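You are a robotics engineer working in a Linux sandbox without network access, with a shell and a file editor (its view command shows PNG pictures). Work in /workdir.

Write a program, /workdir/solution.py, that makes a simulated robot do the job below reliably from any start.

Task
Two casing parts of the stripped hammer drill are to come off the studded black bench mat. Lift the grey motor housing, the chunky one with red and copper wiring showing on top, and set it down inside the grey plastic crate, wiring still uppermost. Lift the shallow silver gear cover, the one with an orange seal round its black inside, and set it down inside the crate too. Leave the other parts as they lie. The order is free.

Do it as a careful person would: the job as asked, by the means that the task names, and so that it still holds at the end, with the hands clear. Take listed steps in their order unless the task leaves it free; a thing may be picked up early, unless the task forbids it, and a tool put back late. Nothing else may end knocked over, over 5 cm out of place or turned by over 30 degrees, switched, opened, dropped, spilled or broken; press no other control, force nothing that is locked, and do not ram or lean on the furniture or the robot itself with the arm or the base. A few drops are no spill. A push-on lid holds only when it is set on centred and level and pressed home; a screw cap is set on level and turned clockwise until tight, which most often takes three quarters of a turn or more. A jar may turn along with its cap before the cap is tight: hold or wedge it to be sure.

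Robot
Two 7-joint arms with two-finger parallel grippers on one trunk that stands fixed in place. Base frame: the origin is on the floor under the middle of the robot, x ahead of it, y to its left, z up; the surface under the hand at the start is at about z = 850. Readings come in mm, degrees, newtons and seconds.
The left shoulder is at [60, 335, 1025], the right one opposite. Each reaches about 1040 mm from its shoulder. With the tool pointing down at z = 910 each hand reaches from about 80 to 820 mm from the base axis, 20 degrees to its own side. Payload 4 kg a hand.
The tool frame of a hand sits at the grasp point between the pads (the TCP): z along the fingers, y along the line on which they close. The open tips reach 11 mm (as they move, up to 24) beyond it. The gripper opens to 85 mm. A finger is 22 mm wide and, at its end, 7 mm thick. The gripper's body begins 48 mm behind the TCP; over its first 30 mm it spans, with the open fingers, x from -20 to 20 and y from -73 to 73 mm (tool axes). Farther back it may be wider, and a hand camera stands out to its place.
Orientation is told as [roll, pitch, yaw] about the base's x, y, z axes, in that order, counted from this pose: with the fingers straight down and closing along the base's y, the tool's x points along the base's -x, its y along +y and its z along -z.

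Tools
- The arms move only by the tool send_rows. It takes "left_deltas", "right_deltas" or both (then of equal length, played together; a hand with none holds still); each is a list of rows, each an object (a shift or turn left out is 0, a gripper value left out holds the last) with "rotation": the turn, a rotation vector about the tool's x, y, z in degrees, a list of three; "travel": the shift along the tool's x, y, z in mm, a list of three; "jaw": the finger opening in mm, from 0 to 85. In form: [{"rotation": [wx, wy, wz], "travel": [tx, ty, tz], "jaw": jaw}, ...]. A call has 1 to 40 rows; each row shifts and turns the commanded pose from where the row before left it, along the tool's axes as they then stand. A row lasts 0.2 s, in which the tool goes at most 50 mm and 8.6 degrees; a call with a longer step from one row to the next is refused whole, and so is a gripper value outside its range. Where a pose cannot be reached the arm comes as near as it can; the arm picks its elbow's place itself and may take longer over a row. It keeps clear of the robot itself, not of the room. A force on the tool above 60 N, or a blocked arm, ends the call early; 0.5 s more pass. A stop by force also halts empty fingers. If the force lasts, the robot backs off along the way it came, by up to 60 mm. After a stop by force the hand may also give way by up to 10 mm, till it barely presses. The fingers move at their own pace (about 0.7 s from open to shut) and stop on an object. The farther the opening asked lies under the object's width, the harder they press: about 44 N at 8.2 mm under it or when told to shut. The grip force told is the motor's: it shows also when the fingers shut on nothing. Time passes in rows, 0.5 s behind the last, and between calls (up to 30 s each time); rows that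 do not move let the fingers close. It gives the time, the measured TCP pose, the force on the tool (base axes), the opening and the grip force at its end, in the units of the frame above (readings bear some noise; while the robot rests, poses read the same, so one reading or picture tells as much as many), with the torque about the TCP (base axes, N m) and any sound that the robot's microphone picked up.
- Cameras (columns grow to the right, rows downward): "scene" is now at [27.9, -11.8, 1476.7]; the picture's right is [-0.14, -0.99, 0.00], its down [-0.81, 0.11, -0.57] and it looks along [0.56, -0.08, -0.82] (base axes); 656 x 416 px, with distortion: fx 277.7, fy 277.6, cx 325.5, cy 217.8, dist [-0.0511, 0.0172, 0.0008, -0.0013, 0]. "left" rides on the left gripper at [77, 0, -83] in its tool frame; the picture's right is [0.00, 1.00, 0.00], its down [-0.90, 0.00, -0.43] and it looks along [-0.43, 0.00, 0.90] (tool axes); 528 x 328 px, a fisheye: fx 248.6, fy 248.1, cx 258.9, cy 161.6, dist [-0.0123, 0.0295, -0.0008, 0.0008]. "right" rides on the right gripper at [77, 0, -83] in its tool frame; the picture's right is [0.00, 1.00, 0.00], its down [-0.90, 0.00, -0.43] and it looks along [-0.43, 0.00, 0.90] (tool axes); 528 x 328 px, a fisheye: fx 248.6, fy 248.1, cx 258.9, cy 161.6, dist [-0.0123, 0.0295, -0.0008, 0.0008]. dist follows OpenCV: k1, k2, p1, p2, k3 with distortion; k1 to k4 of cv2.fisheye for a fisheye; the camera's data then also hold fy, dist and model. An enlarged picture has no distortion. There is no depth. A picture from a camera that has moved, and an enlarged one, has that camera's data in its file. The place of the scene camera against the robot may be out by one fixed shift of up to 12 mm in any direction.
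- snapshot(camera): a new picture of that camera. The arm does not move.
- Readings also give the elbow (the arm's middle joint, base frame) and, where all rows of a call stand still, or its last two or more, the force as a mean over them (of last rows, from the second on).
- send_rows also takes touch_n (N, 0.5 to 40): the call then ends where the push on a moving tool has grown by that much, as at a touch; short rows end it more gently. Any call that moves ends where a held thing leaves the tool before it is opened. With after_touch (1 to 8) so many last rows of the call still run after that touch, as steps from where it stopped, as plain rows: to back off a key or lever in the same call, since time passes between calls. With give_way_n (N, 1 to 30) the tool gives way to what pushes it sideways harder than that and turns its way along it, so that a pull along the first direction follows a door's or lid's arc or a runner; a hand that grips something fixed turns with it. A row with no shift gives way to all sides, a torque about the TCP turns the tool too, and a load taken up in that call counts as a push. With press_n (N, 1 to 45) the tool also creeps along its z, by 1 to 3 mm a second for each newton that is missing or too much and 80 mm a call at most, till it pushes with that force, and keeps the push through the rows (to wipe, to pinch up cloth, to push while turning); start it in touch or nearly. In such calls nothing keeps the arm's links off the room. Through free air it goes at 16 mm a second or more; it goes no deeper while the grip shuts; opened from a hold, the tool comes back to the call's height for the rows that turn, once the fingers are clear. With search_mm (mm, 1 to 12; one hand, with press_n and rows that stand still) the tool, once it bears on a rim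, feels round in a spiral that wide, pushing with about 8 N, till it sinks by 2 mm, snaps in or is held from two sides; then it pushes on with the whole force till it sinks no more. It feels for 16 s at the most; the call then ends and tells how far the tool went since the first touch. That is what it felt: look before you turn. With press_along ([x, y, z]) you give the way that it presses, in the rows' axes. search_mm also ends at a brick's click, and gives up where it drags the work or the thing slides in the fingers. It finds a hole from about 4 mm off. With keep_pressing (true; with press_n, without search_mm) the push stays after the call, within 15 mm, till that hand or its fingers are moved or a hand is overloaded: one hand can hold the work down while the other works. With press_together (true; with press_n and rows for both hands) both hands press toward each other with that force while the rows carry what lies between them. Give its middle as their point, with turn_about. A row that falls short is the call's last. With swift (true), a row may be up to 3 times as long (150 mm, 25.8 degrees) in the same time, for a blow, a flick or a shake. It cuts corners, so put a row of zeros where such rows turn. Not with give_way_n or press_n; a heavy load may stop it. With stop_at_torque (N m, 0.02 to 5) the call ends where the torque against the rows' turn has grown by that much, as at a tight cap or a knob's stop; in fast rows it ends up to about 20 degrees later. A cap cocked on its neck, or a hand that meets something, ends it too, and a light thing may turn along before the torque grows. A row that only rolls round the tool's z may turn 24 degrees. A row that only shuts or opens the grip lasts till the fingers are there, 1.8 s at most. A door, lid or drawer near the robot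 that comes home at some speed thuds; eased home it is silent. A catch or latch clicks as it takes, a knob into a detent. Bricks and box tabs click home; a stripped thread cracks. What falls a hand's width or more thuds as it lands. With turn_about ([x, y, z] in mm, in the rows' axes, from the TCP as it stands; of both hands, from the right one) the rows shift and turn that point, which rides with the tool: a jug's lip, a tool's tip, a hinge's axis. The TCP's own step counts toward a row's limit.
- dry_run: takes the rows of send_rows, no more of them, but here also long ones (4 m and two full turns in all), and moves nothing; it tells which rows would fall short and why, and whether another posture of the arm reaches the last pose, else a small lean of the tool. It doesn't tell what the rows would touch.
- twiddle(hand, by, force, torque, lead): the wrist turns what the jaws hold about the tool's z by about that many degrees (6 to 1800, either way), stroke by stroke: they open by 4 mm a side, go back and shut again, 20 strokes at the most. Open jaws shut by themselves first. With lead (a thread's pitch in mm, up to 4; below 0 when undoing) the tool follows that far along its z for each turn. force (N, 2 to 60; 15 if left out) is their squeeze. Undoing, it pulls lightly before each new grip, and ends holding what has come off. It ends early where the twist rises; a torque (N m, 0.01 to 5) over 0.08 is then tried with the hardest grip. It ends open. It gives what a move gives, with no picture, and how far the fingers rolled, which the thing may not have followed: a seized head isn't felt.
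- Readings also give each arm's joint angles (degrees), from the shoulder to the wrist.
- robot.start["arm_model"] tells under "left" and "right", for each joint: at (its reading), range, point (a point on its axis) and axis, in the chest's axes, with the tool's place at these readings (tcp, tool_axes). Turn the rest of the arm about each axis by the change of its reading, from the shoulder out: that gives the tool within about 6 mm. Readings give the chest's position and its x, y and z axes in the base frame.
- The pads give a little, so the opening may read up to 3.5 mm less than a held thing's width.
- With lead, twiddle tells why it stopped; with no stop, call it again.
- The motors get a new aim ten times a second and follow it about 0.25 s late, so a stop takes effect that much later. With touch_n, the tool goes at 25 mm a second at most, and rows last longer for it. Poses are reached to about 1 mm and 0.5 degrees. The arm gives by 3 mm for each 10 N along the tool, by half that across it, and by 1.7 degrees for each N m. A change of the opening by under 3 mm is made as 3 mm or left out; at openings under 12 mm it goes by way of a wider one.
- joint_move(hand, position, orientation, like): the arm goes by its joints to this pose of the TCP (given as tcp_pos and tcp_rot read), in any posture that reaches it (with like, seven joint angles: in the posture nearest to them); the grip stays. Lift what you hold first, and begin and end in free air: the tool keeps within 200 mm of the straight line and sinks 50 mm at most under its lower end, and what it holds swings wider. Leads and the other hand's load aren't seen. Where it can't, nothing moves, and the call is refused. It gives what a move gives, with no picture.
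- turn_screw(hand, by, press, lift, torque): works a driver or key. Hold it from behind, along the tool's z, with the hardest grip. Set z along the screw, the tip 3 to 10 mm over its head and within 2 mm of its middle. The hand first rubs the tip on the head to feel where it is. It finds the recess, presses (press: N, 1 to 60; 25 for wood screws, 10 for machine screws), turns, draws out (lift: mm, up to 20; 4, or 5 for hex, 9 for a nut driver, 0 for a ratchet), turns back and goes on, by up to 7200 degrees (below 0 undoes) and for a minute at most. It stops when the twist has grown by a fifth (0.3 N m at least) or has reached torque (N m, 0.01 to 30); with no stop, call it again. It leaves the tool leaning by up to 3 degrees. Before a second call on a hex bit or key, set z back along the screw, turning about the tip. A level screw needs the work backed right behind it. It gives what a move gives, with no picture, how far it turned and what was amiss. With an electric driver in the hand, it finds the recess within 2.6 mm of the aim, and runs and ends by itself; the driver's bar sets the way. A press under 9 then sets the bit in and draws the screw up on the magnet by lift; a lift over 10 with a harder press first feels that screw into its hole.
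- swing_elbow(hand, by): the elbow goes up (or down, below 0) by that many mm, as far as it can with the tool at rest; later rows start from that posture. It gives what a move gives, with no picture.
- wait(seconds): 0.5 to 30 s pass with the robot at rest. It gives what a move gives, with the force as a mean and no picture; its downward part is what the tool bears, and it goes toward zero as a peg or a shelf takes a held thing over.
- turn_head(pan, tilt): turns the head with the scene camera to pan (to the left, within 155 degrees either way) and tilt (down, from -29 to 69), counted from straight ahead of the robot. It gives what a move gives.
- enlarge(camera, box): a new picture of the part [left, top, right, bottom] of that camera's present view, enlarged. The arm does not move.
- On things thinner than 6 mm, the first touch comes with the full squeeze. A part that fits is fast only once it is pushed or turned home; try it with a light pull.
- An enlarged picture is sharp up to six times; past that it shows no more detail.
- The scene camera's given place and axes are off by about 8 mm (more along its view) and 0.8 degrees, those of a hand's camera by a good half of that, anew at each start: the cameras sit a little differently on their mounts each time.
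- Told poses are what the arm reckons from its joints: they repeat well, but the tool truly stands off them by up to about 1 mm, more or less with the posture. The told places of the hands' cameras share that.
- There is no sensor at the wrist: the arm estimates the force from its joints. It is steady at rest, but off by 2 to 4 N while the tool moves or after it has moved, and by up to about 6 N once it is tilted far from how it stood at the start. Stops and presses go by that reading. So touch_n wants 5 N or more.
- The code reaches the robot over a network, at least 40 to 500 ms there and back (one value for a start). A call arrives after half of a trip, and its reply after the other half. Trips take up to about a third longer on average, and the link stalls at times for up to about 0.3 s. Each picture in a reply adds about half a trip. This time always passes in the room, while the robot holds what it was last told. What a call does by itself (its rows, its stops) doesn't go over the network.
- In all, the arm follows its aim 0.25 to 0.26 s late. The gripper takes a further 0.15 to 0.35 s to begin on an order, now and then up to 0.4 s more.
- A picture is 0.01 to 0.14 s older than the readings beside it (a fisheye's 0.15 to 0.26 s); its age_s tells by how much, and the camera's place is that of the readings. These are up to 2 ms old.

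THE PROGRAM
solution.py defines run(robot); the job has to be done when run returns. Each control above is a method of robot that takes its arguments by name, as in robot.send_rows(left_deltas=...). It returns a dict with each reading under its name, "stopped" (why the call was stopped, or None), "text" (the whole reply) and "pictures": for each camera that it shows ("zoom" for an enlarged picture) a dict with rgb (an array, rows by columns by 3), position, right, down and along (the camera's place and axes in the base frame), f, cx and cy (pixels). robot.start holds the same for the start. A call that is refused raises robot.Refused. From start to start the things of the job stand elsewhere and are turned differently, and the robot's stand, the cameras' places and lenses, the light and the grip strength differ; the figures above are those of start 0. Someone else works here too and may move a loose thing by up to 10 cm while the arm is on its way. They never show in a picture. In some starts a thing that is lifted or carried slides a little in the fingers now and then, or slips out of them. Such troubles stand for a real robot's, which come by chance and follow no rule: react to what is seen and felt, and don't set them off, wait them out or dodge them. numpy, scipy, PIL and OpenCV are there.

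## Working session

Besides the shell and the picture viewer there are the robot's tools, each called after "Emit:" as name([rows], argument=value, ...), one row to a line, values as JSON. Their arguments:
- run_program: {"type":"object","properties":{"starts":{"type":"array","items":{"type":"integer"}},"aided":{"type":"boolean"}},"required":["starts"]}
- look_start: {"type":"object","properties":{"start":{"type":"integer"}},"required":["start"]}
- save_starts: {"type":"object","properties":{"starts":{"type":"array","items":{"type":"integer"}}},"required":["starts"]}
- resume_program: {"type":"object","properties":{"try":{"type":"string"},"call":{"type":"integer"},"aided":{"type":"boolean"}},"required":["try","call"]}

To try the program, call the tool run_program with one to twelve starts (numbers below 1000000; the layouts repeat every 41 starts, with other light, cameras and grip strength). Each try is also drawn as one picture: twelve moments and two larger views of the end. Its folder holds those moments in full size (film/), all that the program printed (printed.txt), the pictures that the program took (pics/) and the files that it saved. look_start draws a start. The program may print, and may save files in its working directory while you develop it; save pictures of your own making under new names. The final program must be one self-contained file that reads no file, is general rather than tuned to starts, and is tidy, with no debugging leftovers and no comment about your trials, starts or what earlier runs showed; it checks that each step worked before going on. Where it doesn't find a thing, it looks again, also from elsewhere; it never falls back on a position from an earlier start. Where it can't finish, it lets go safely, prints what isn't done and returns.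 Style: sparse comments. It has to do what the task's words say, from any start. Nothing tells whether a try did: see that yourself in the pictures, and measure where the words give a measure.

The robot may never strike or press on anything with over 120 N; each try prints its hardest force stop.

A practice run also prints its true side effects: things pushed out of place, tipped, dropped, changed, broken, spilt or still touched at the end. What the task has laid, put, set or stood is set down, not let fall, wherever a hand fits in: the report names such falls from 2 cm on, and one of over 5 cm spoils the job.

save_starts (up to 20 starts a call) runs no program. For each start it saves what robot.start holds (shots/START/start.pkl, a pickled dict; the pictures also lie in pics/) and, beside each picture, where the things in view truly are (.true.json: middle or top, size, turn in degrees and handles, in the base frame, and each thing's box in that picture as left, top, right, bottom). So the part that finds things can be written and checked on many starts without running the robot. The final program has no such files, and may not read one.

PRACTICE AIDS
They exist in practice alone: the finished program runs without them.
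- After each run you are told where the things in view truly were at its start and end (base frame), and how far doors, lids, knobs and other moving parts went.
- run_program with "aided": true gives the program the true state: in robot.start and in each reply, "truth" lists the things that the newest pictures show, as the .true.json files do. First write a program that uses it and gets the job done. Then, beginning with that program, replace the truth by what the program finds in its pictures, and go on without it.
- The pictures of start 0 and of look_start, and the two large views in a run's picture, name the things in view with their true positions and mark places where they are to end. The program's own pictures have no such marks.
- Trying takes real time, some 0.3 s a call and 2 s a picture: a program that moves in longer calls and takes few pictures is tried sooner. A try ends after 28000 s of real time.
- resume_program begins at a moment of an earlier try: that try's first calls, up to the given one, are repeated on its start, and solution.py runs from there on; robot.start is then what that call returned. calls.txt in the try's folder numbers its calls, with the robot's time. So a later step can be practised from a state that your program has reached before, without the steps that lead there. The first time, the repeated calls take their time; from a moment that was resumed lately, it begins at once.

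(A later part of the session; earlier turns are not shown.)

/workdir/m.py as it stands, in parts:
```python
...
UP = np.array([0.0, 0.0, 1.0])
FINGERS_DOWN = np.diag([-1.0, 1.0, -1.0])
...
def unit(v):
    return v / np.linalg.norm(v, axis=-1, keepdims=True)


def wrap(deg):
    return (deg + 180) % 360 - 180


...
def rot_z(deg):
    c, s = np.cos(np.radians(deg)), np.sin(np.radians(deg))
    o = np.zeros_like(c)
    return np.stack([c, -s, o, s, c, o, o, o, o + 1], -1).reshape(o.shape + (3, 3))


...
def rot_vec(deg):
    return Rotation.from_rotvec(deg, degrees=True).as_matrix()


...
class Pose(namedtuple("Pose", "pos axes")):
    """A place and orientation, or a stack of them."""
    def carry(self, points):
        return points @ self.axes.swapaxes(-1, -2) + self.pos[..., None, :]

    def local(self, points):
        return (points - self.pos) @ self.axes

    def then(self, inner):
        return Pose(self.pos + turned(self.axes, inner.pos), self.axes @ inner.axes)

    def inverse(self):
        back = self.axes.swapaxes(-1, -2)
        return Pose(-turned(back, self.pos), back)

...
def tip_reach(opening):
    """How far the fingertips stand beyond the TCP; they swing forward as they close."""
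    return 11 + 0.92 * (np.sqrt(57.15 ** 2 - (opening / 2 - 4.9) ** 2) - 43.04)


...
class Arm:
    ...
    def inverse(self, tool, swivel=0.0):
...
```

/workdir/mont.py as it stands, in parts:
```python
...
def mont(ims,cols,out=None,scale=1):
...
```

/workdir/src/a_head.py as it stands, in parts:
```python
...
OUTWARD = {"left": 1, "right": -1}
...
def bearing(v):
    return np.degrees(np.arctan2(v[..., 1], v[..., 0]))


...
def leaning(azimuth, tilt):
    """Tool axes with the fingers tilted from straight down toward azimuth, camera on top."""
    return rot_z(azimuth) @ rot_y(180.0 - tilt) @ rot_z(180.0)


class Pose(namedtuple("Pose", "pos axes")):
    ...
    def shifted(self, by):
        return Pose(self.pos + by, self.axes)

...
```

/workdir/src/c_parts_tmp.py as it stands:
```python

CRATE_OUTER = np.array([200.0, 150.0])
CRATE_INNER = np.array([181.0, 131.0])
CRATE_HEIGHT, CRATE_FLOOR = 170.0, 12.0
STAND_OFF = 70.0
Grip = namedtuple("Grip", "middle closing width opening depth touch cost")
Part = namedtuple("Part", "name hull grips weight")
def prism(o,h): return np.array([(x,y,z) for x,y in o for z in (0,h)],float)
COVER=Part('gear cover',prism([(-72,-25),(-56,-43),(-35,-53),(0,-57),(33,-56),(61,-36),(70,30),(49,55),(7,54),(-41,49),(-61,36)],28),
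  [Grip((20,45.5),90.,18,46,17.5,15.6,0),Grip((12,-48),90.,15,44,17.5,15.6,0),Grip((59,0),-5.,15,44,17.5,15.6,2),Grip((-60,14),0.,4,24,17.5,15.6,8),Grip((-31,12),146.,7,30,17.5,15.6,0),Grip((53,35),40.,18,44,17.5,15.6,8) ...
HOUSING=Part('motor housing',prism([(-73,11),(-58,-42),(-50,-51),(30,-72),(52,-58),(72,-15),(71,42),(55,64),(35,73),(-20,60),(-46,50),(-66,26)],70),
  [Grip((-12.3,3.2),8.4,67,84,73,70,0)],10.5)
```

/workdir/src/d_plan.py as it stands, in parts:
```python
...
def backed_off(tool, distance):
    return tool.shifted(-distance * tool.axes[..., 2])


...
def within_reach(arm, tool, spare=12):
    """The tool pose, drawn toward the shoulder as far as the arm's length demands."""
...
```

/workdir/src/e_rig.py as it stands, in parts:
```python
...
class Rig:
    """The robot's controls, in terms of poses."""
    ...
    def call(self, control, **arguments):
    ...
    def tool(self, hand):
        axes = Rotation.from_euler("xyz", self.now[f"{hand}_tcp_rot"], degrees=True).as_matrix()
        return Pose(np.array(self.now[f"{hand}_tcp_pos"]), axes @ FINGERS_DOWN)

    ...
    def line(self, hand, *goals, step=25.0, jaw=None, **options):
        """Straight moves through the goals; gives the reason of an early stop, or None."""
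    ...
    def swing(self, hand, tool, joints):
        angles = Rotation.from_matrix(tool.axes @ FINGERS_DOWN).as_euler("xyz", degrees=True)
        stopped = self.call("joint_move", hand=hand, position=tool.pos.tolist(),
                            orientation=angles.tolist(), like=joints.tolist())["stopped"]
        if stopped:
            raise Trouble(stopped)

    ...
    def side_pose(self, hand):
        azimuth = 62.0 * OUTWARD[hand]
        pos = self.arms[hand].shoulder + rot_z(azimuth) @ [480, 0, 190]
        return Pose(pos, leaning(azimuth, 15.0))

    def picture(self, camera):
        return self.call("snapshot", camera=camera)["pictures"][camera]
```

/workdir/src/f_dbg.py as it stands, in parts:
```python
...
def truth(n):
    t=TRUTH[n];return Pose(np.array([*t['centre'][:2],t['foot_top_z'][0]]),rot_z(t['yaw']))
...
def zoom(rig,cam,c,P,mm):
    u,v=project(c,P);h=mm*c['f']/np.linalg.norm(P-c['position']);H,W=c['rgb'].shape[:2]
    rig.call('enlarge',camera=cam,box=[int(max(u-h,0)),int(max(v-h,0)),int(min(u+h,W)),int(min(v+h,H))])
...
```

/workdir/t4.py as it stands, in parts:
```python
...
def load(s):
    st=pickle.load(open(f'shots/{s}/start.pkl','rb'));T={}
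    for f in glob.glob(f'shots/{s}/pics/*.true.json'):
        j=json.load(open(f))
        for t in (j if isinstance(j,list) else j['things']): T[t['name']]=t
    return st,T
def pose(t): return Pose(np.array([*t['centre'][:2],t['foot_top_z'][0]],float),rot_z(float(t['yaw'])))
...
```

```bash
cd /workdir/src; cat > c_see.py <<'E'

# ---------------------------------------------------------------- what the things look like

MAT, DARK, GREY, LIGHT = (62, 60, 58), (36, 34, 34), (118, 112, 110), (182, 178, 168)
RED, ORANGE, BRASS, BRONZE = (195, 115, 105), (205, 92, 76), (185, 140, 75), (122, 110, 80)


class Model:
    """A thing's top view, painted with colour and height; pitch is mm per cell."""

    def __init__(self, half, pitch, strokes):
        self.pitch, fine = pitch, 4
        self.middle = round(half / pitch)
        size = 2 * self.middle + 1
        colour = np.zeros((size * fine, size * fine, 3), np.uint8)
        height = np.zeros(colour.shape[:2], np.uint8)
        for paint, z, width, *points in strokes:
            cells = np.int32(16 * ((np.array(points) / pitch + self.middle + 0.5) * fine - 0.5))
            for canvas, value in ((colour, paint), (height, z)):
                if width:
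                    cv2.polylines(canvas, [np.vstack([cells, cells[-1:]])], False, value,
                                  round(width / pitch * fine), shift=4)
                else:
                    cv2.fillPoly(canvas, [cells], value, shift=4)
        self.colour = cv2.resize(np.float32(colour), (size, size), interpolation=cv2.INTER_AREA)
        cells = height.reshape(size, fine, size, fine)
        self.height, self.painted = np.float32(cells.max((1, 3))), cells.min((1, 3)) > 0
        y, x = (np.mgrid[:size, :size] - self.middle) * pitch
        self.points = np.dstack([x, y, self.height])

    def visible(self, eye):
        """The cells that the thing itself does not hide from an eye given in its own frame."""
        seen, ray = self.painted.copy(), eye - self.points
        for rise in np.linspace(0, np.ptp(self.height[self.painted]), 25)[1:]:
            cell = np.float32((self.points + ray * rise / ray[..., 2:])[..., :2] / self.pitch + self.middle)
            seen &= cv2.remap(self.height, cell, None, cv2.INTER_NEAREST) < self.height + rise + 2 * self.pitch
        return seen


def closed(*points):
    return (*points, points[0])


def box(x, y, half_x, half_y):
    return [(x + i * half_x, y + j * half_y) for i, j in ((-1, -1), (1, -1), (1, 1), (-1, 1))]


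def discs(centre, z, *rings):
    return [(paint, z, 2 * radius, centre) for paint, radius in rings]


CRATE_OUTER, CRATE_INNER = np.array([200.0, 150.0]), np.array([181.0, 131.0])
CRATE_HEIGHT, CRATE_FLOOR = 170, 12

COVER_RIM = closed((-60, 35), (-52, 37.6), (-40, 47.8), (-5, 48), (7, 53), (49, 54.2), (69.4, 30), (60, -36),
                   (33, -54.8), (0, -54.6), (-35, -50.5), (-55, -42), (-63, -20), (-60, 0))
COVER_SEAL = closed((-5.4, 40), (36, 36.6), (45.6, 32.6), (53.2, 23.4), (54.4, 8), (52, -13), (45.6, -33.2),
                    (27, -42.6), (-13.6, -43), (-20.6, -40.4), (-28, -29.8), (-37.6, -27.4), (-42, -20),
                    (-41, -9), (-34, 5.6), (-13, 36.8))
COVER_MODEL = Model(84, 1.0, [
    (MAT, 26, 0, *COVER_RIM), (MAT, 26, 20, *COVER_RIM), ((140, 133, 121), 18, 0, *COVER_RIM),
    (LIGHT, 26, 2.5, *COVER_RIM), (DARK, 18, 0, *COVER_SEAL), (LIGHT, 26, 6, *COVER_SEAL),
    *(d for at in ((-21.6, 38.4), (50.4, 45), (-33.4, -33.8)) for d in discs(at, 26, (LIGHT, 5.5), (MAT, 2.8))),
    (ORANGE, 26, 2.3, *COVER_SEAL)])

HOUSING_RIM = ((7, 51), (-19, 59.4), (-45, 48.6), (-60, 25), (-62, 1), (-49, -26), (-32, -44), (-6, -48), (10, -38))
HOUSING_MODEL = Model(76, 1.0, [
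    (MAT, 59, 10, *HOUSING_RIM), (DARK, 59, 0, *HOUSING_RIM, (58, -42), (50, -8), (58, 20), (30, 36)),
    (LIGHT, 59, 2.5, *HOUSING_RIM), (LIGHT, 59, 8, (18, -34), (51, -35)), (DARK, 59, 2.5, (19, -33), (36, -35)),
    (DARK, 59, 4, (47, -34.5)), (LIGHT, 67, 2, (29, -2), (40, -30)),
    (RED, 67, 6.5, (-44, 39.4), (-51, 27), (-54.4, 12), (-53.6, -2), (-48, -18), (-28, -17)),
    (RED, 67, 5, (23.5, -13), (6, -31.6), (-9, -38), (-28, -35)), (RED, 67, 5, (6, -29), (-10, -24), (-9, -37)),
    (RED, 67, 4.7, (24.5, 15), (22, 30.8), (10, 43)), (RED, 67, 0, (-30, 51), (-22, 54), (-12, 44), (-27, 44)),
    (GREY, 72, 0, (-47, 18), (-39, 28), (-30, 18), (-30, -3), (-38, -14), (-47, 0)),
    (GREY, 72, 0, (0, 28), (10, 34), (19, 24), (21, 8), (27, -10), (12, -5), (12, -21), (3, -25), (-4, -12)),
    (BRASS, 72, 8, (-16.5, -15), (-19.2, -35)), (BRASS, 72, 7, (-5, 48), (-6.6, 39)),
    *discs((41.5, 8.3), 72, (LIGHT, 14.3), (MAT, 12.3), (LIGHT, 7), (DARK, 5)),
    *(d for at in ((-35, -28.5), (10, 43)) for d in discs(at, 72, (BRONZE, 6), (RED, 2))),
    *(d for at in ((-47.4, -18), (6, -31.6), (22, 30.8)) for d in discs(at, 72, (RED, 5.8), (LIGHT, 3.6), (GREY, 1.6))),
    *(d for at in ((-41.2, -0.8), (-32, 39.6), (9.5, 26)) for d in discs(at, 82, (LIGHT, 4.5), (DARK, 2))),
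    *discs((12.7, 7), 87, (LIGHT, 8), (DARK, 5.8)),
    *discs((-14, 9), 87, (LIGHT, 16.5), (BRONZE, 13.3), ((82, 70, 50), 10.5), (BRONZE, 6.3), (DARK, 3.4))])


# ---------------------------------------------------------------- seeing

class View:
    """A picture with its camera's pose; for a hand camera also the hand that shows in it."""

    def __init__(self, picture, mount=None, tool=None, opening=None):
        self.picture, self.tool, self.opening = picture, tool, opening
        self.rgb = np.float32(picture["rgb"])
        axes = np.column_stack([picture[k] for k in ("right", "down", "along")])
        self.eye = Pose(np.array(picture["position"], float), axes)
        if mount is not None:
            self.eye = self.eye.then(mount)

    def project(self, points):
        lens = self.picture
        x, y, z = np.moveaxis(self.eye.local(points), -1, 0)
        k = lens.get("dist")
        if lens.get("model") == "fisheye":
            r = np.hypot(x, y) + 1e-9
            angle = np.arctan2(r, z)
            gain = angle * np.polyval([*k[::-1], 1], np.minimum(angle, 1.3) ** 2) / r
            u, v = x * gain, y * gain
        else:
            u, v = x / np.maximum(z, 1), y / np.maximum(z, 1)
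            if k is not None:
                r2 = np.minimum(u * u + v * v, 3)
                gain = np.polyval([k[4], k[1], k[0], 1], r2)
                u, v = (u * gain + 2 * k[2] * u * v + k[3] * (r2 + 2 * u * u),
                        v * gain + 2 * k[3] * u * v + k[2] * (r2 + 2 * v * v))
        return np.float32(np.stack([lens["f"] * u + lens["cx"], lens.get("fy", lens["f"]) * v + lens["cy"]], -1))

    def sample(self, points):
        return cv2.remap(self.rgb, self.project(points), None, cv2.INTER_LINEAR, borderMode=cv2.BORDER_REPLICATE)

    def shows(self, points):
        """Which points lie in the picture and are not behind the fingers."""
        pixels = self.project(points)
        seen = ((pixels > 2) & (pixels < np.array(self.rgb.shape[1::-1]) - 3)).all(-1)
        if self.tool is not None:
            seen &= unit(self.eye.local(points))[..., 2] > 0.53
            eye = self.tool.local(self.eye.pos)
            ray = self.tool.local(points) - eye
            for x in (11, -11):
                part = (x - eye[0]) / np.minimum(ray[..., 0], -1e-6)
                y, z = abs(eye[1] + part * ray[..., 1]), eye[2] + part * ray[..., 2]
                behind_tip = tip_reach(self.opening) + 3 - z
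                seen &= ~((part < 1) & (behind_tip > 0) & (y > self.opening / 2 - 3)
                          & (y < self.opening / 2 + 12 + 0.5 * behind_tip))
        return seen


def contrast(rgb, mask, blur):
    """Local brightness and redness contrast, which light and colour cast hardly change."""
    def smooth(sigma):
        both = cv2.GaussianBlur(np.dstack([plain * weight, weight]), (0, 0), sigma)
        return both[..., :2] / (both[..., 2:] + 1e-4)

    level = rgb.mean(-1) + 25
    plain = np.dstack([np.log(level), 3 * (rgb[..., 0] - rgb[..., 1]) / level])
    weight = np.float32(mask)[..., None]
    return (smooth(blur) - smooth(3 * blur + 2)) * weight


def nudge(step):
    return Pose(step[:3], rot_vec(step[3:]))


RESTING, HELD, MOUNT = [0, 1, 5], list(range(6)), list(range(6, 12))
Fit = namedtuple("Fit", "pose match mount")


def refine(model, views, pose, free=RESTING, blurs=(3, 1.5, 0.8)):
    """Fit the model to the views; free lists what may change, of the pose and the camera's mount."""
    pivot = Pose(model.height[model.painted].mean() * UP, np.eye(3))
    reach = np.degrees(1 / (0.5 * model.middle))
    scale = np.array([model.pitch] * 3 + [reach] * 3 + [1] * 3 + [0.25] * 3)[free]
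    doubt = np.diag((np.array(free) >= 6) * 0.004)

    def unpack(x):
        steps = np.zeros(12)
        steps[free] = x * scale
        return pose.then(pivot).then(nudge(steps[:6])).then(pivot.inverse()), nudge(steps[6:])

    def misfit(x):
        placed, mount = unpack(x)
        parts = []
        for view, mask, wanted in zip(views, masks, expected):
            moved = view.eye.then(mount.inverse()).then(view.eye.inverse()).then(placed)
            seen = contrast(view.sample(moved.carry(model.points)), mask, blur)[mask].ravel()
            parts.append(unit(seen + 1e-9) - wanted)
        return np.concatenate(parts + [doubt @ x])

    x = np.zeros(len(free))
    for blur in blurs:
        placed = unpack(x)[0]
        masks = [model.visible(placed.local(v.eye.pos)) & v.shows(placed.carry(model.points)) for v in views]
        if min(m.sum() for m in masks) < 0.2 * model.painted.sum():
            return Fit(placed, 0.0, unpack(x)[1])
        expected = [unit(contrast(model.colour, m, blur)[m].ravel()) for m in masks]
        error = misfit(x)
        for _ in range(8):
            slopes = np.column_stack([misfit(x + d) - error for d in 0.4 * blur * np.eye(len(x))]) / (0.4 * blur)
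            step = -np.linalg.lstsq(slopes, error, rcond=None)[0]
            tries = [(x + k * step, misfit(x + k * step)) for k in (1, 2.5)] + [(x, error)]
            before = x
            x, error = min(tries, key=lambda t: t[1] @ t[1])
            if abs(x - before).max() < 0.04 * blur:
                break
    placed, mount = unpack(x)
    return Fit(placed, 1 - error @ error / (2 * len(views)), mount)


def search(model, view, centre, half, count=3):
    """The likeliest poses of a thing that rests at the height of centre, within half of it."""
    pitch, blur = 2 * model.pitch, 1.2
    cells, pad = round(half / pitch), model.middle // 2
    y, x = np.mgrid[-cells - pad:cells + pad + 1, -cells - pad:cells + pad + 1] * pitch
    wanted = contrast(model.colour, model.painted, 2 * blur)
    layers = []
    for z in np.unique(model.height[model.painted]):
        points = np.dstack([x, y, np.full_like(x, z)]) + centre
        mask = model.painted & (model.height == z)
        layers.append((contrast(view.sample(points), view.shows(points), blur),
                       np.dstack([wanted * mask[..., None], np.float32(mask)])))
    yaws, scores = np.arange(0.0, 360, 8), []
    for yaw in yaws:
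        back = 2 * rot_z(-yaw)[:2, :2]
        warp = np.column_stack([back, model.middle - back @ [pad, pad]])
        product, energy, total = 0, 0, 0
        for seen, layer in layers:
            layer = cv2.warpAffine(layer, warp, (2 * pad + 1,) * 2, flags=cv2.INTER_LINEAR | cv2.WARP_INVERSE_MAP)
            product += cv2.matchTemplate(seen, layer[..., :2].copy(), cv2.TM_CCORR)
            energy += cv2.matchTemplate((seen ** 2).sum(-1), layer[..., 2].copy(), cv2.TM_CCORR)
            total += (layer[..., :2] ** 2).sum()
        scores.append(product / np.sqrt(total * (energy + 0.05 * total)))
    scores, found = np.array(scores), []
    for _ in range(count):
        k, row, column = np.unravel_index(scores.argmax(), scores.shape)
        found.append((scores.max(), Pose(centre + [(column - cells) * pitch, (row - cells) * pitch, 0], rot_z(yaws[k]))))
        scores[abs(wrap(yaws - yaws[k])) < 30, max(row - 10, 0):row + 11, max(column - 10, 0):column + 11] = -1
    return found
E
cd ..; cat > mk.sh <<'E'
cd /workdir/src; cat a_head.py b_arm.py c_see.py > ../m.py
E
sh mk.sh; cat > vt.py <<'E'
from m import *
import pickle,glob,time,mont
def tp(t): return Pose(np.array([*t['centre'][:2],t['foot_top_z'][0]],float),rot_z(float(t['yaw'])))
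def toolof(n,h): return Pose(np.array(n[h+'_tcp_pos']),Rotation.from_euler('xyz',n[h+'_tcp_rot'],degrees=True).as_matrix()@FINGERS_DOWN)
def view(rec,mount=None):
    c,cam,p,n,T=rec
    if cam in('left','right'): return View(p,mount,toolof(n,cam),n[cam+'_grip_width'])
    return View(p)
def show(model,v,pose,k=2):
    m=model.visible(pose.local(v.eye.pos))&v.shows(pose.carry(model.points))
    a=v.sample(pose.carry(model.points))*(0.35+0.65*m[...,None])
    return cv2.resize(np.uint8(a.clip(0,255))[::-1,:,::-1],None,fx=k,fy=k,interpolation=cv2.INTER_CUBIC)
def tpl(model,k=2): return cv2.resize(np.uint8(model.colour)[::-1,:,::-1],None,fx=k,fy=k,interpolation=cv2.INTER_CUBIC)
MOD={'gear cover':COVER_MODEL,'motor housing':HOUSING_MODEL}
E
python3 - <<'E'
from vt import *
ims=[tpl(COVER_MODEL),tpl(HOUSING_MODEL)]
for f,name,cam,idx in [('022_start8','gear cover','right',0),('022_start45','gear cover','right',1),('022_start0','gear cover','right',1),('020_start13','motor housing','left',0),('020_start2','motor housing','left',0),('020_start44','motor housing','left',0),('020_start47','motor housing','left',0),('020_start7','motor housing','left',0)]:
    R=[r for r in pickle.load(open(f'runs/{f}/pics.pkl','rb')) if r[0]==cam][idx]
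    v=view(R);T=tp(R[4][name]);M=MOD[name];t=time.time()
    c=search(M,v,T.pos+[30,-40,0],110);t1=time.time();F=refine(M,[v],c[0][1],[0,1,2,5]);t2=time.time()
    print(f,[(round(float(s),2),(p.pos-T.pos)[:2].round().tolist(),round(float(wrap(p.yaw-T.yaw)))) for s,p in c],round(F.match,2),(F.pose.pos-T.pos).round(1),wrap(F.pose.yaw-T.yaw).round(1),round(t1-t,2),round(t2-t1,2))
    ims.append(show(M,v,F.pose))
mont.mont(ims,5,'v/a.png')
E
```

```text
022_start8 [(0.67, [-2.0, -2.0], 2), (0.5, [8.0, 16.0], -174), (0.38, [12.0, 12.0], 154)] 0.76 [-3.7 -2.4  5.4] 0.9 0.37 0.4
022_start45 [(0.66, [-2.0, 6.0], 4), (0.46, [-4.0, -12.0], -164), (0.39, [-8.0, -14.0], 164)] 0.75 [ -1.7   4.9 -10.2] 0.2 0.35 0.4
022_start0 [(0.67, [0.0, 0.0], -3), (0.43, [-10.0, -16.0], -155), (0.39, [-14.0, -14.0], 165)] 0.77 [ 0.5 -0.5 -3. ] -0.0 0.33 0.31
020_start13 [(0.56, [0.0, -2.0], 2), (0.3, [16.0, 26.0], 178), (0.28, [-10.0, 12.0], -54)] 0.52 [-1.  -1.7 -1. ] 0.4 0.78 0.34
020_start2 [(0.57, [0.0, 0.0], 2), (0.3, [18.0, 26.0], 178), (0.27, [22.0, 16.0], 130)] 0.56 [ 0.5 -0.6  1.8] 0.1 0.81 0.33
020_start44 [(0.57, [0.0, -2.0], 2), (0.29, [18.0, 26.0], 178), (0.27, [-8.0, 10.0], -46)] 0.55 [ 0.3 -1.8  1.9] 0.1 0.85 0.34
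020_start47 [(0.52, [6.0, -6.0], 2), (0.29, [22.0, 22.0], 178), (0.27, [28.0, 10.0], 138)] 0.54 [ 5.4 -5.8 -7.4] 0.6 0.81 0.38
020_start7 [(0.6, [0.0, -2.0], 2), (0.32, [18.0, 24.0], 178), (0.3, [24.0, 14.0], 138)] 0.54 [ 1.  -2.7  0.5] 0.4 0.8 0.31
```

View /workdir/v/a.png

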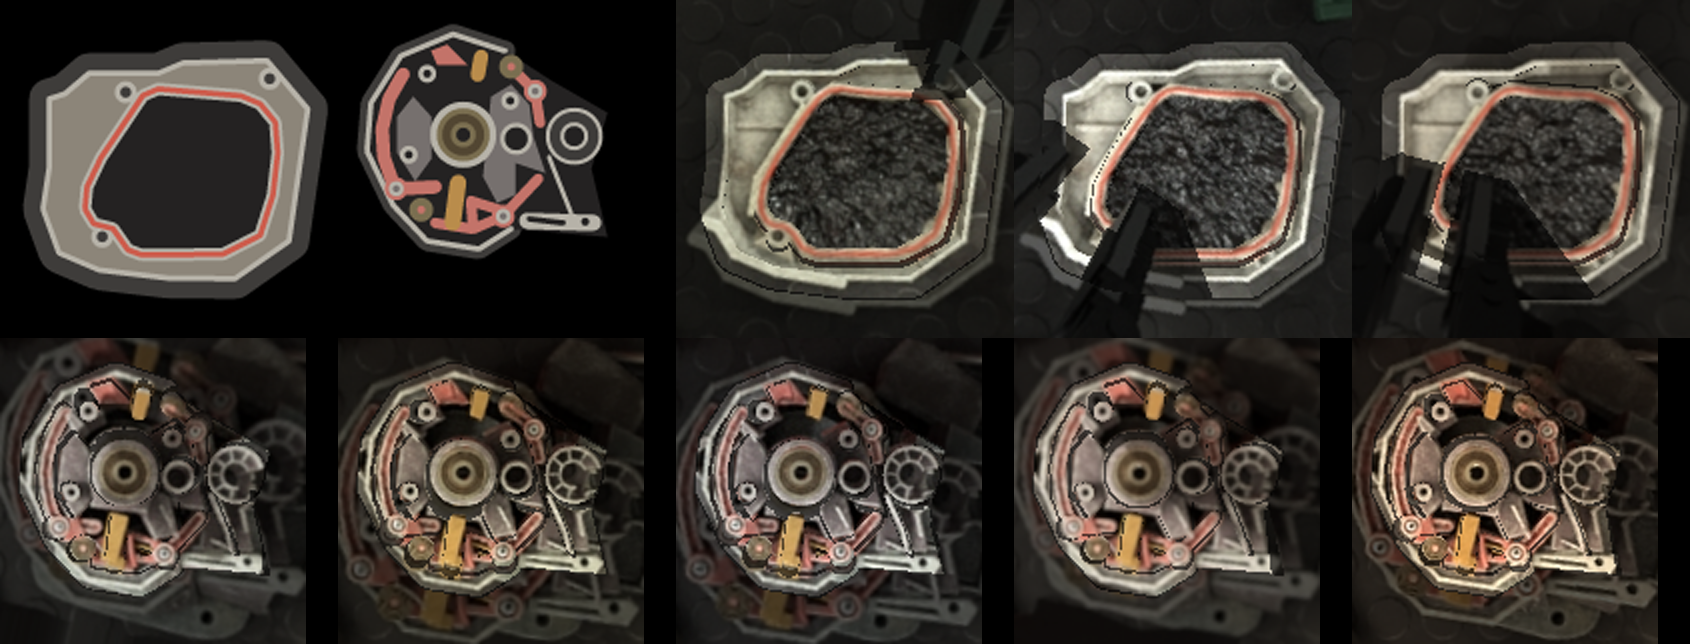

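```bash
cd /workdir/src; cat > f_exp.py <<'E'
def run2(robot):
    rig=Rig(robot)
    for t in robot.start['truth']: TRUTH[t['name']]=t
    for h in OUTWARD:
        t=rig.tool(h);rig.line(h,t.shifted(max(1200-t.pos[2],1)*UP),step=45)
        g=rig.side_pose(h);rig.swing(h,g,rig.arms[h].inverse(g))
    rig.call('turn_head',pan=-8,tilt=52)
    sc=rig.picture('scene');cr=truth('finished-work crate')
    for P in ((850,-200),(850,200),(450,100)): zoom(rig,'scene',sc,np.array([*P,880.]),330)
    def ready(h):
        az=15.*-OUTWARD[h];return Pose(rig.arms[h].shoulder+rot_z(az)@[450,0,200],leaning(az,15.))
    h='right';arm=rig.arms[h]
    g=ready(h);rig.swing(h,g,arm.inverse(g));rig.picture(h)
    az=float(bearing(cr.pos-arm.shoulder));g=Pose(cr.pos+[0,0,420]+rot_z(az)@[20,0,0],leaning(az,20.));rig.swing(h,g,arm.inverse(g));rig.picture(h);rig.picture('scene')
    for h,N,z in(('right','gear cover',26),('left','motor housing',80)):
        arm=rig.arms[h];g=ready(h);rig.swing(h,g,arm.inverse(g))
        p=truth(N);az=float(bearing(p.pos-arm.shoulder))
        g=within_reach(arm,backed_off(Pose(p.pos+z*UP,leaning(az,40.)),120),30)
        rig.swing(h,g,arm.inverse(g));rig.picture(h)
        for r in(-45.,45.):
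            rig.line(h,Pose(g.pos,g.axes@rot_z(r)));rig.picture(h)
        rig.line(h,backed_off(g,-70));rig.picture(h)
        rig.line(h,g)
        g=ready(h);rig.swing(h,g,arm.inverse(g))
        if h=='right': g=rig.side_pose(h);rig.swing(h,g,arm.inverse(g))
E
cat a_head.py c_parts_tmp.py b_arm.py d_plan.py e_rig.py f_dbg.py f_exp.py > ../solution.py
```

```text
(no output)
```

Emit:
run_program(starts=[24,45,47,8,2,13], aided=true)

```text
start 24: the program ran to its end; ended at 86 s after 37 calls; force stops 0; side effects: none; picture: runs/024_start24/film.png
truly, at the start (base frame, mm): motor housing middle [872.0, 186.0, 894.0], turned -90.0 degrees; parts crate top [513.0, -391.0, 862.0], turned 15.0 degrees; gear cover middle [954.0, -136.0, 865.0], turned -97.0 degrees; hammer cord middle [630.0, 426.0, 862.0]; finished-work crate middle [513.0, -391.0, 935.0], turned 15.0 degrees; small digital scale tare button middle [439.0, 635.0, 759.0], slid to -0.0 (shut 0.0, open 2.0); small digital scale middle [525.0, 690.0, 749.0], turned -90.0 degrees; cord clamp middle [704.0, 380.0, 853.0], turned -90.0 degrees; hammer plug middle [587.0, 265.0, 866.0], turned -60.0 degrees; 27 mm case screw middle [752.0, 345.0, 854.0], turned 81.0 degrees; oval bearing flange middle [789.0, 359.0, 856.0], turned -90.0 degrees; wired suppressor middle [815.0, 395.0, 857.0], turned -90.0 degrees; glued pad of job cards middle [480.0, 870.0, 744.0], turned -90.0 degrees; long hex bolt middle [768.0, 283.0, 856.0], turned -116.0 degrees
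truly, at the end (base frame, mm): motor housing middle [872.0, 186.0, 894.0], turned -90.0 degrees; parts crate top [513.0, -391.0, 862.0], turned 15.0 degrees; gear cover middle [954.0, -136.0, 865.0], turned -97.0 degrees; crank gear in the case middle [614.0, 106.0, 917.0], turned to -0.0 degrees (shut 0.0, open 360.0); scorched armature middle [370.0, -850.0, 871.0], turned -90.0 degrees; hammer plug middle [587.0, 265.0, 866.0], turned -60.0 degrees; grease brush middle [295.0, -870.0, 858.0], turned -90.0 degrees; new armature middle [445.0, -850.0, 871.0], turned -90.0 degrees; hammer armature middle [696.0, 159.0, 893.0], turned to -0.0 degrees (shut 0.0, open 360.0); hammer gear case middle [670.0, 6.0, 894.0], turned -67.0 degrees; face gear middle [455.0, -660.0, 857.0], turned -90.0 degrees; hammer cord middle [630.0, 426.0, 862.0]
truly, parts that move: small digital scale tare button slides from 0 (shut) to 2 (open) mm: -0 at the start, -0 to -0 on the way, -0 at the end; press ram slides from 0 (shut) to 32 (open) mm: 0 at the start, 0 to 0 on the way, 0 at the end; press lever turns from 0 (shut) to 140 (open) degrees: -0 at the start, -0 to -0 on the way, -0 at the end; bit case lid turns from 0 (shut) to 170 (open) degrees: -0 at the start, -0 to -0 on the way, -0 at the end; crank gear in the case turns from 0 (shut) to 360 (open) degrees: -0 at the start, -0 to -0 on the way, -0 at the end; hammer armature turns from 0 (shut) to 360 (open) degrees: -0 at the start, -0 to -0 on the way, -0 at the end

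start 45: the program ran to its end; ended at 89 s after 37 calls; force stops 0; side effects: none; picture: runs/024_start45/film.png
truly, at the start (base frame, mm): motor housing middle [822.0, 186.0, 894.0], turned -90.0 degrees; parts crate top [388.0, -358.0, 862.0], turned 4.0 degrees; gear cover middle [848.0, -142.0, 865.0], turned -87.0 degrees; finished-work crate middle [388.0, -358.0, 935.0], turned 4.0 degrees; hammer cord middle [580.0, 426.0, 862.0]; cord clamp middle [654.0, 380.0, 853.0], turned -90.0 degrees; small digital scale tare button middle [389.0, 635.0, 759.0], slid to -0.0 (shut 0.0, open 2.0); small digital scale middle [475.0, 690.0, 749.0], turned -90.0 degrees; 22 mm case screw middle [708.0, 385.0, 854.0], turned -22.0 degrees; hammer plug middle [537.0, 265.0, 866.0], turned -60.0 degrees; face gear middle [405.0, -660.0, 857.0], turned -90.0 degrees; press ram middle [690.0, -620.0, 1042.0], slid to 0.0 (shut 0.0, open 32.0); 22 mm case screw middle [719.0, 352.0, 854.0], turned 163.0 degrees; oval bearing flange middle [739.0, 359.0, 856.0], turned -90.0 degrees; wired suppressor middle [765.0, 395.0, 857.0], turned -90.0 degrees; ball bearing started in its seat middle [525.0, -700.0, 872.0], slid to 0.0 (shut 0.0, open 6.0)
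truly, at the end (base frame, mm): motor housing middle [822.0, 186.0, 894.0], turned -90.0 degrees; parts crate top [388.0, -358.0, 862.0], turned 4.0 degrees; gear cover middle [848.0, -142.0, 865.0], turned -87.0 degrees; crank gear in the case middle [564.0, 106.0, 917.0], turned to -0.0 degrees (shut 0.0, open 360.0); scorched armature middle [320.0, -850.0, 871.0], turned -90.0 degrees; hammer plug middle [537.0, 265.0, 866.0], turned -60.0 degrees; hammer armature middle [646.0, 159.0, 893.0], turned to -0.0 degrees (shut 0.0, open 360.0); new armature middle [395.0, -850.0, 871.0], turned -90.0 degrees; grease brush middle [245.0, -870.0, 858.0], turned -90.0 degrees; face gear middle [405.0, -660.0, 857.0], turned -90.0 degrees; hammer gear case middle [620.0, 6.0, 894.0], turned -67.0 degrees; ball bearing started in its seat middle [525.0, -700.0, 872.0], slid to 0.0 (shut 0.0, open 6.0); hammer cord middle [580.0, 426.0, 862.0]; motor end shield middle [525.0, -700.0, 860.0], turned -90.0 degrees; fuse test key middle [521.0, -906.0, 880.0], slid to -0.0 (shut 0.0, open 2.0); cord clamp middle [654.0, 380.0, 853.0], turned -90.0 degrees
truly, parts that move: small digital scale tare button slides from 0 (shut) to 2 (open) mm: -0 at the start, -0 to -0 on the way, -0 at the end; press ram slides from 0 (shut) to 32 (open) mm: 0 at the start, 0 to 0 on the way, 0 at the end; ball bearing started in its seat slides from 0 (shut) to 6 (open) mm: 0 at the start, 0 to 0 on the way, 0 at the end; fuse test key slides from 0 (shut) to 2 (open) mm: -0 at the start, -0 to -0 on the way, -0 at the end; crank gear in the case turns from 0 (shut) to 360 (open) degrees: -0 at the start, -0 to -0 on the way, -0 at the end; bit case lid turns from 0 (shut) to 170 (open) degrees: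 -0 at the start, -0 to -0 on the way, -0 at the end; hammer armature turns from 0 (shut) to 360 (open) degrees: -0 at the start, -0 to -0 on the way, -0 at the end

start 47: the program ran to its end; ended at 78 s after 37 calls; force stops 0; side effects: none; picture: runs/024_start47/film.png
truly, at the start (base frame, mm): motor housing middle [822.0, 186.0, 894.0], turned -90.0 degrees; parts crate top [390.0, -330.0, 862.0], turned -90.0 degrees; gear cover middle [885.0, -127.0, 865.0], turned 30.0 degrees; finished-work crate middle [390.0, -330.0, 935.0], turned -90.0 degrees; crank gear in the case middle [564.0, 106.0, 917.0], turned to -0.0 degrees (shut 0.0, open 360.0); hammer gear case middle [620.0, 6.0, 894.0], turned -67.0 degrees; hammer plug middle [537.0, 265.0, 866.0], turned -60.0 degrees; hammer armature middle [646.0, 159.0, 893.0], turned to -0.0 degrees (shut 0.0, open 360.0); press ram middle [690.0, -620.0, 1042.0], slid to 0.0 (shut 0.0, open 32.0); face gear middle [405.0, -660.0, 857.0], turned -90.0 degrees; flange screw middle [742.0, 44.0, 856.0], turned 94.0 degrees; ball bearing started in its seat middle [525.0, -700.0, 872.0], slid to 0.0 (shut 0.0, open 6.0); motor end shield middle [525.0, -700.0, 860.0], turned -90.0 degrees
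truly, at the end (base frame, mm): motor housing middle [822.0, 186.0, 894.0], turned -90.0 degrees; parts crate top [390.0, -330.0, 862.0], turned -90.0 degrees; gear cover middle [885.0, -127.0, 865.0], turned 30.0 degrees; crank gear in the case middle [564.0, 106.0, 917.0], turned to -0.0 degrees (shut 0.0, open 360.0); scorched armature middle [320.0, -850.0, 871.0], turned -90.0 degrees; hammer plug middle [537.0, 265.0, 866.0], turned -60.0 degrees; hammer armature middle [646.0, 159.0, 893.0], turned to -0.0 degrees (shut 0.0, open 360.0); new armature middle [395.0, -850.0, 871.0], turned -90.0 degrees; grease brush middle [245.0, -870.0, 858.0], turned -90.0 degrees; hammer gear case middle [620.0, 6.0, 894.0], turned -67.0 degrees; face gear middle [405.0, -660.0, 857.0], turned -90.0 degrees; ball bearing started in its seat middle [525.0, -700.0, 872.0], slid to 0.0 (shut 0.0, open 6.0); hammer cord middle [580.0, 426.0, 862.0]; motor end shield middle [525.0, -700.0, 860.0], turned -90.0 degrees; fuse test key middle [521.0, -906.0, 880.0], slid to -0.0 (shut 0.0, open 2.0); cord clamp middle [654.0, 380.0, 853.0], turned -90.0 degrees
truly, parts that move: crank gear in the case turns from 0 (shut) to 360 (open) degrees: -0 at the start, -0 to -0 on the way, -0 at the end; hammer armature turns from 0 (shut) to 360 (open) degrees: -0 at the start, -0 to -0 on the way, -0 at the end; press ram slides from 0 (shut) to 32 (open) mm: 0 at the start, 0 to 0 on the way, 0 at the end; ball bearing started in its seat slides from 0 (shut) to 6 (open) mm: 0 at the start, 0 to 0 on the way, 0 at the end; fuse test key slides from 0 (shut) to 2 (open) mm: -0 at the start, -0 to -0 on the way, -0 at the end; bit case lid turns from 0 (shut) to 170 (open) degrees: -0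 at the start, -0 to -0 on the way, -0 at the end

start 8: the program ran to its end; ended at 80 s after 37 calls; force stops 0; side effects: none; picture: runs/024_start8/film.png
truly, at the start (base frame, mm): motor housing middle [872.0, 236.0, 894.0], turned -90.0 degrees; parts crate top [376.0, -302.0, 862.0], turned 92.0 degrees; gear cover middle [928.0, -97.0, 865.0], turned 70.0 degrees; finished-work crate middle [376.0, -302.0, 935.0], turned 92.0 degrees; hammer cord middle [630.0, 476.0, 862.0]; small digital scale tare button middle [439.0, 685.0, 759.0], slid to -0.0 (shut 0.0, open 2.0); small digital scale middle [525.0, 740.0, 749.0], turned -90.0 degrees; face gear middle [455.0, -610.0, 857.0], turned -90.0 degrees; press ram middle [740.0, -570.0, 1042.0], slid to 0.0 (shut 0.0, open 32.0); cord clamp middle [704.0, 430.0, 853.0], turned -90.0 degrees; hammer plug middle [587.0, 315.0, 866.0], turned -60.0 degrees; ball bearing started in its seat middle [575.0, -650.0, 872.0], slid to 0.0 (shut 0.0, open 6.0); motor end shield middle [575.0, -650.0, 860.0], turned -90.0 degrees; 22 mm case screw middle [758.0, 435.0, 854.0], turned -22.0 degrees; 24 mm case screw middle [758.0, 418.0, 854.0], turned -143.0 degrees; 27 mm case screw middle [752.0, 395.0, 854.0], turned 81.0 degrees
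truly, at the end (base frame, mm): motor housing middle [872.0, 236.0, 894.0], turned -90.0 degrees; parts crate top [376.0, -302.0, 862.0], turned 92.0 degrees; gear cover middle [928.0, -97.0, 865.0], turned 70.0 degrees; crank gear in the case middle [614.0, 156.0, 917.0], turned to -0.0 degrees (shut 0.0, open 360.0); scorched armature middle [370.0, -800.0, 871.0], turned -90.0 degrees; grease brush middle [295.0, -820.0, 858.0], turned -90.0 degrees; hammer plug middle [587.0, 315.0, 866.0], turned -60.0 degrees; new armature middle [445.0, -800.0, 871.0], turned -90.0 degrees; hammer gear case middle [670.0, 56.0, 894.0], turned -67.0 degrees; hammer armature middle [696.0, 209.0, 893.0], turned to -0.0 degrees (shut 0.0, open 360.0); face gear middle [455.0, -610.0, 857.0], turned -90.0 degrees
truly, parts that move: small digital scale tare button slides from 0 (shut) to 2 (open) mm: -0 at the start, -0 to -0 on the way, -0 at the end; press ram slides from 0 (shut) to 32 (open) mm: 0 at the start, 0 to 0 on the way, 0 at the end; ball bearing started in its seat slides from 0 (shut) to 6 (open) mm: 0 at the start, 0 to 0 on the way, 0 at the end; bit case lid turns from 0 (shut) to 170 (open) degrees: -0 at the start, -0 to -0 on the way, -0 at the end; crank gear in the case turns from 0 (shut) to 360 (open) degrees: -0 at the start, -0 to -0 on the way, -0 at the end; hammer armature turns from 0 (shut) to 360 (open) degrees: -0 at the start, -0 to -0 on the way, -0 at the end

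start 2: the program ran to its end; ended at 78 s after 37 calls; force stops 0; side effects: gear cover was dragged, not carried; picture: runs/024_start2/film.png
truly, at the start (base frame, mm): motor housing middle [772.0, 236.0, 894.0], turned -90.0 degrees; parts crate top [409.0, -325.0, 862.0], turned 178.0 degrees; gear cover middle [778.0, -46.0, 865.0], turned -90.0 degrees; hammer cord middle [530.0, 476.0, 862.0]; finished-work crate middle [409.0, -325.0, 935.0], turned 178.0 degrees; cord clamp middle [604.0, 430.0, 853.0], turned -90.0 degrees; hammer plug middle [487.0, 315.0, 866.0], turned -60.0 degrees; small digital scale tare button middle [339.0, 685.0, 759.0], slid to -0.0 (shut 0.0, open 2.0); 27 mm case screw middle [652.0, 395.0, 854.0], turned 81.0 degrees; small digital scale middle [425.0, 740.0, 749.0], turned -90.0 degrees; oval bearing flange middle [689.0, 409.0, 856.0], turned -90.0 degrees; wired suppressor middle [715.0, 445.0, 857.0], turned -90.0 degrees; hammer rear handle middle [778.0, 534.0, 879.0], turned -90.0 degrees; long hex bolt middle [668.0, 333.0, 856.0], turned -116.0 degrees; hammer trigger middle [793.0, 493.0, 883.0], slid to -0.0 (shut 0.0, open 5.0); rubber grommet middle [744.0, 414.0, 857.0], turned -62.0 degrees
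truly, at the end (base frame, mm): motor housing middle [772.0, 236.0, 894.0], turned -90.0 degrees; parts crate top [409.0, -325.0, 862.0], turned 178.0 degrees; gear cover middle [786.0, -97.0, 865.0], turned -90.0 degrees; crank gear in the case middle [514.0, 156.0, 917.0], turned to -0.0 degrees (shut 0.0, open 360.0); hammer armature middle [596.0, 209.0, 893.0], turned to -0.0 degrees (shut 0.0, open 360.0); scorched armature middle [270.0, -800.0, 871.0], turned -90.0 degrees; new armature middle [345.0, -800.0, 871.0], turned -90.0 degrees; hammer gear case middle [570.0, 56.0, 894.0], turned -67.0 degrees; hammer plug middle [487.0, 315.0, 866.0], turned -60.0 degrees; grease brush middle [195.0, -820.0, 858.0], turned -90.0 degrees; face gear middle [355.0, -610.0, 857.0], turned -90.0 degrees; fuse test key middle [471.0, -856.0, 880.0], slid to -0.0 (shut 0.0, open 2.0); ball bearing started in its seat middle [475.0, -650.0, 872.0], slid to 0.0 (shut 0.0, open 6.0); motor end shield middle [475.0, -650.0, 860.0], turned -90.0 degrees; long hex bolt middle [668.0, 333.0, 856.0], turned -116.0 degrees; press ram middle [640.0, -570.0, 1042.0], slid to 0.0 (shut 0.0, open 32.0)
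truly, parts that move: small digital scale tare button slides from 0 (shut) to 2 (open) mm: -0 at the start, -0 to -0 on the way, -0 at the end; hammer trigger slides from 0 (shut) to 5 (open) mm: -0 at the start, -0 to -0 on the way, -0 at the end; press ram slides from 0 (shut) to 32 (open) mm: 0 at the start, 0 to 0 on the way, 0 at the end; fuse test key slides from 0 (shut) to 2 (open) mm: -0 at the start, -0 to -0 on the way, -0 at the end; ball bearing started in its seat slides from 0 (shut) to 6 (open) mm: 0 at the start, 0 to 0 on the way, 0 at the end; press lever turns from 0 (shut) to 140 (open) degrees: -0 at the start, -0 to -0 on the way, -0 at the end; crank gear in the case turns from 0 (shut) to 360 (open) degrees: -0 at the start, -0 to -0 on the way, -0 at the end; bit case lid turns from 0 (shut) to 170 (open) degrees: -0 at the start, -0 to -0 on the way, -0 at the end

start 13: the program ran to its end; ended at 80 s after 37 calls; force stops 0; side effects: none; picture: runs/024_start13/film.png
truly, at the start (base frame, mm): motor housing middle [872.0, 136.0, 894.0], turned -90.0 degrees; parts crate top [366.0, -290.0, 862.0], turned 88.0 degrees; gear cover middle [921.0, -174.0, 865.0], turned 86.0 degrees; finished-work crate middle [366.0, -290.0, 935.0], turned 88.0 degrees; small digital scale tare button middle [439.0, 585.0, 759.0], slid to -0.0 (shut 0.0, open 2.0); hammer cord middle [630.0, 376.0, 862.0]; hammer gear case middle [670.0, -44.0, 894.0], turned -67.0 degrees; crank gear in the case middle [614.0, 56.0, 917.0], turned to -0.0 degrees (shut 0.0, open 360.0); small digital scale middle [525.0, 640.0, 749.0], turned -90.0 degrees
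truly, at the end (base frame, mm): motor housing middle [872.0, 136.0, 894.0], turned -90.0 degrees; parts crate top [366.0, -290.0, 862.0], turned 88.0 degrees; gear cover middle [921.0, -174.0, 865.0], turned 86.0 degrees; crank gear in the case middle [614.0, 56.0, 917.0], turned to -0.0 degrees (shut 0.0, open 360.0); hammer plug middle [587.0, 215.0, 866.0], turned -60.0 degrees; scorched armature middle [370.0, -900.0, 871.0], turned -90.0 degrees; grease brush middle [295.0, -920.0, 858.0], turned -90.0 degrees; face gear middle [455.0, -710.0, 857.0], turned -90.0 degrees; hammer armature middle [696.0, 109.0, 893.0], turned to -0.0 degrees (shut 0.0, open 360.0); new armature middle [445.0, -900.0, 871.0], turned -90.0 degrees; hammer cord middle [630.0, 376.0, 862.0]; hammer gear case middle [670.0, -44.0, 894.0], turned -67.0 degrees; cord clamp middle [704.0, 330.0, 853.0], turned -90.0 degrees; ball bearing started in its seat middle [575.0, -750.0, 872.0], slid to 0.0 (shut 0.0, open 6.0)
truly, parts that move: small digital scale tare button slides from 0 (shut) to 2 (open) mm: -0 at the start, -0 to -0 on the way, -0 at the end; crank gear in the case turns from 0 (shut) to 360 (open) degrees: -0 at the start, -0 to -0 on the way, -0 at the end; ball bearing started in its seat slides from 0 (shut) to 6 (open) mm: 0 at the start, 0 to 0 on the way, 0 at the end; bit case lid turns from 0 (shut) to 170 (open) degrees: -0 at the start, -0 to -0 on the way, -0 at the end; hammer armature turns from 0 (shut) to 360 (open) degrees: -0 at the start, -0 to -0 on the way, -0 at the end
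```

```bash
cd /workdir; python3 - <<'E'
from vt import *
P=pickle.load(open('runs/024_start2/pics.pkl','rb'))
print([(p[1],p[2]['rgb'].shape[:2],p[4]['gear cover']['centre'][:2]) for p in P])
mont.mont([p[2]['rgb'][...,::-1].copy() for p in P[:12]],4,'v/a.png',0.72)
E
```

```text
[('scene', (416, 656), [778.0, -46.0]), ('scene', (418, 656), [778.0, -46.0]), ('scene', (418, 656), [778.0, -46.0]), ('scene', (418, 656), [778.0, -46.0]), ('right', (328, 528), [778.0, -46.0]), ('right', (328, 528), [778.0, -46.0]), ('scene', (416, 656), [778.0, -46.0]), ('right', (328, 528), [778.0, -46.0]), ('right', (328, 528), [778.0, -46.0]), ('right', (328, 528), [778.0, -46.0]), ('right', (328, 528), [786.0, -97.0]), ('left', (328, 528), [786.0, -97.0]), ('left', (328, 528), [786.0, -97.0]), ('left', (328, 528), [786.0, -97.0]), ('left', (328, 528), [786.0, -97.0])]
```

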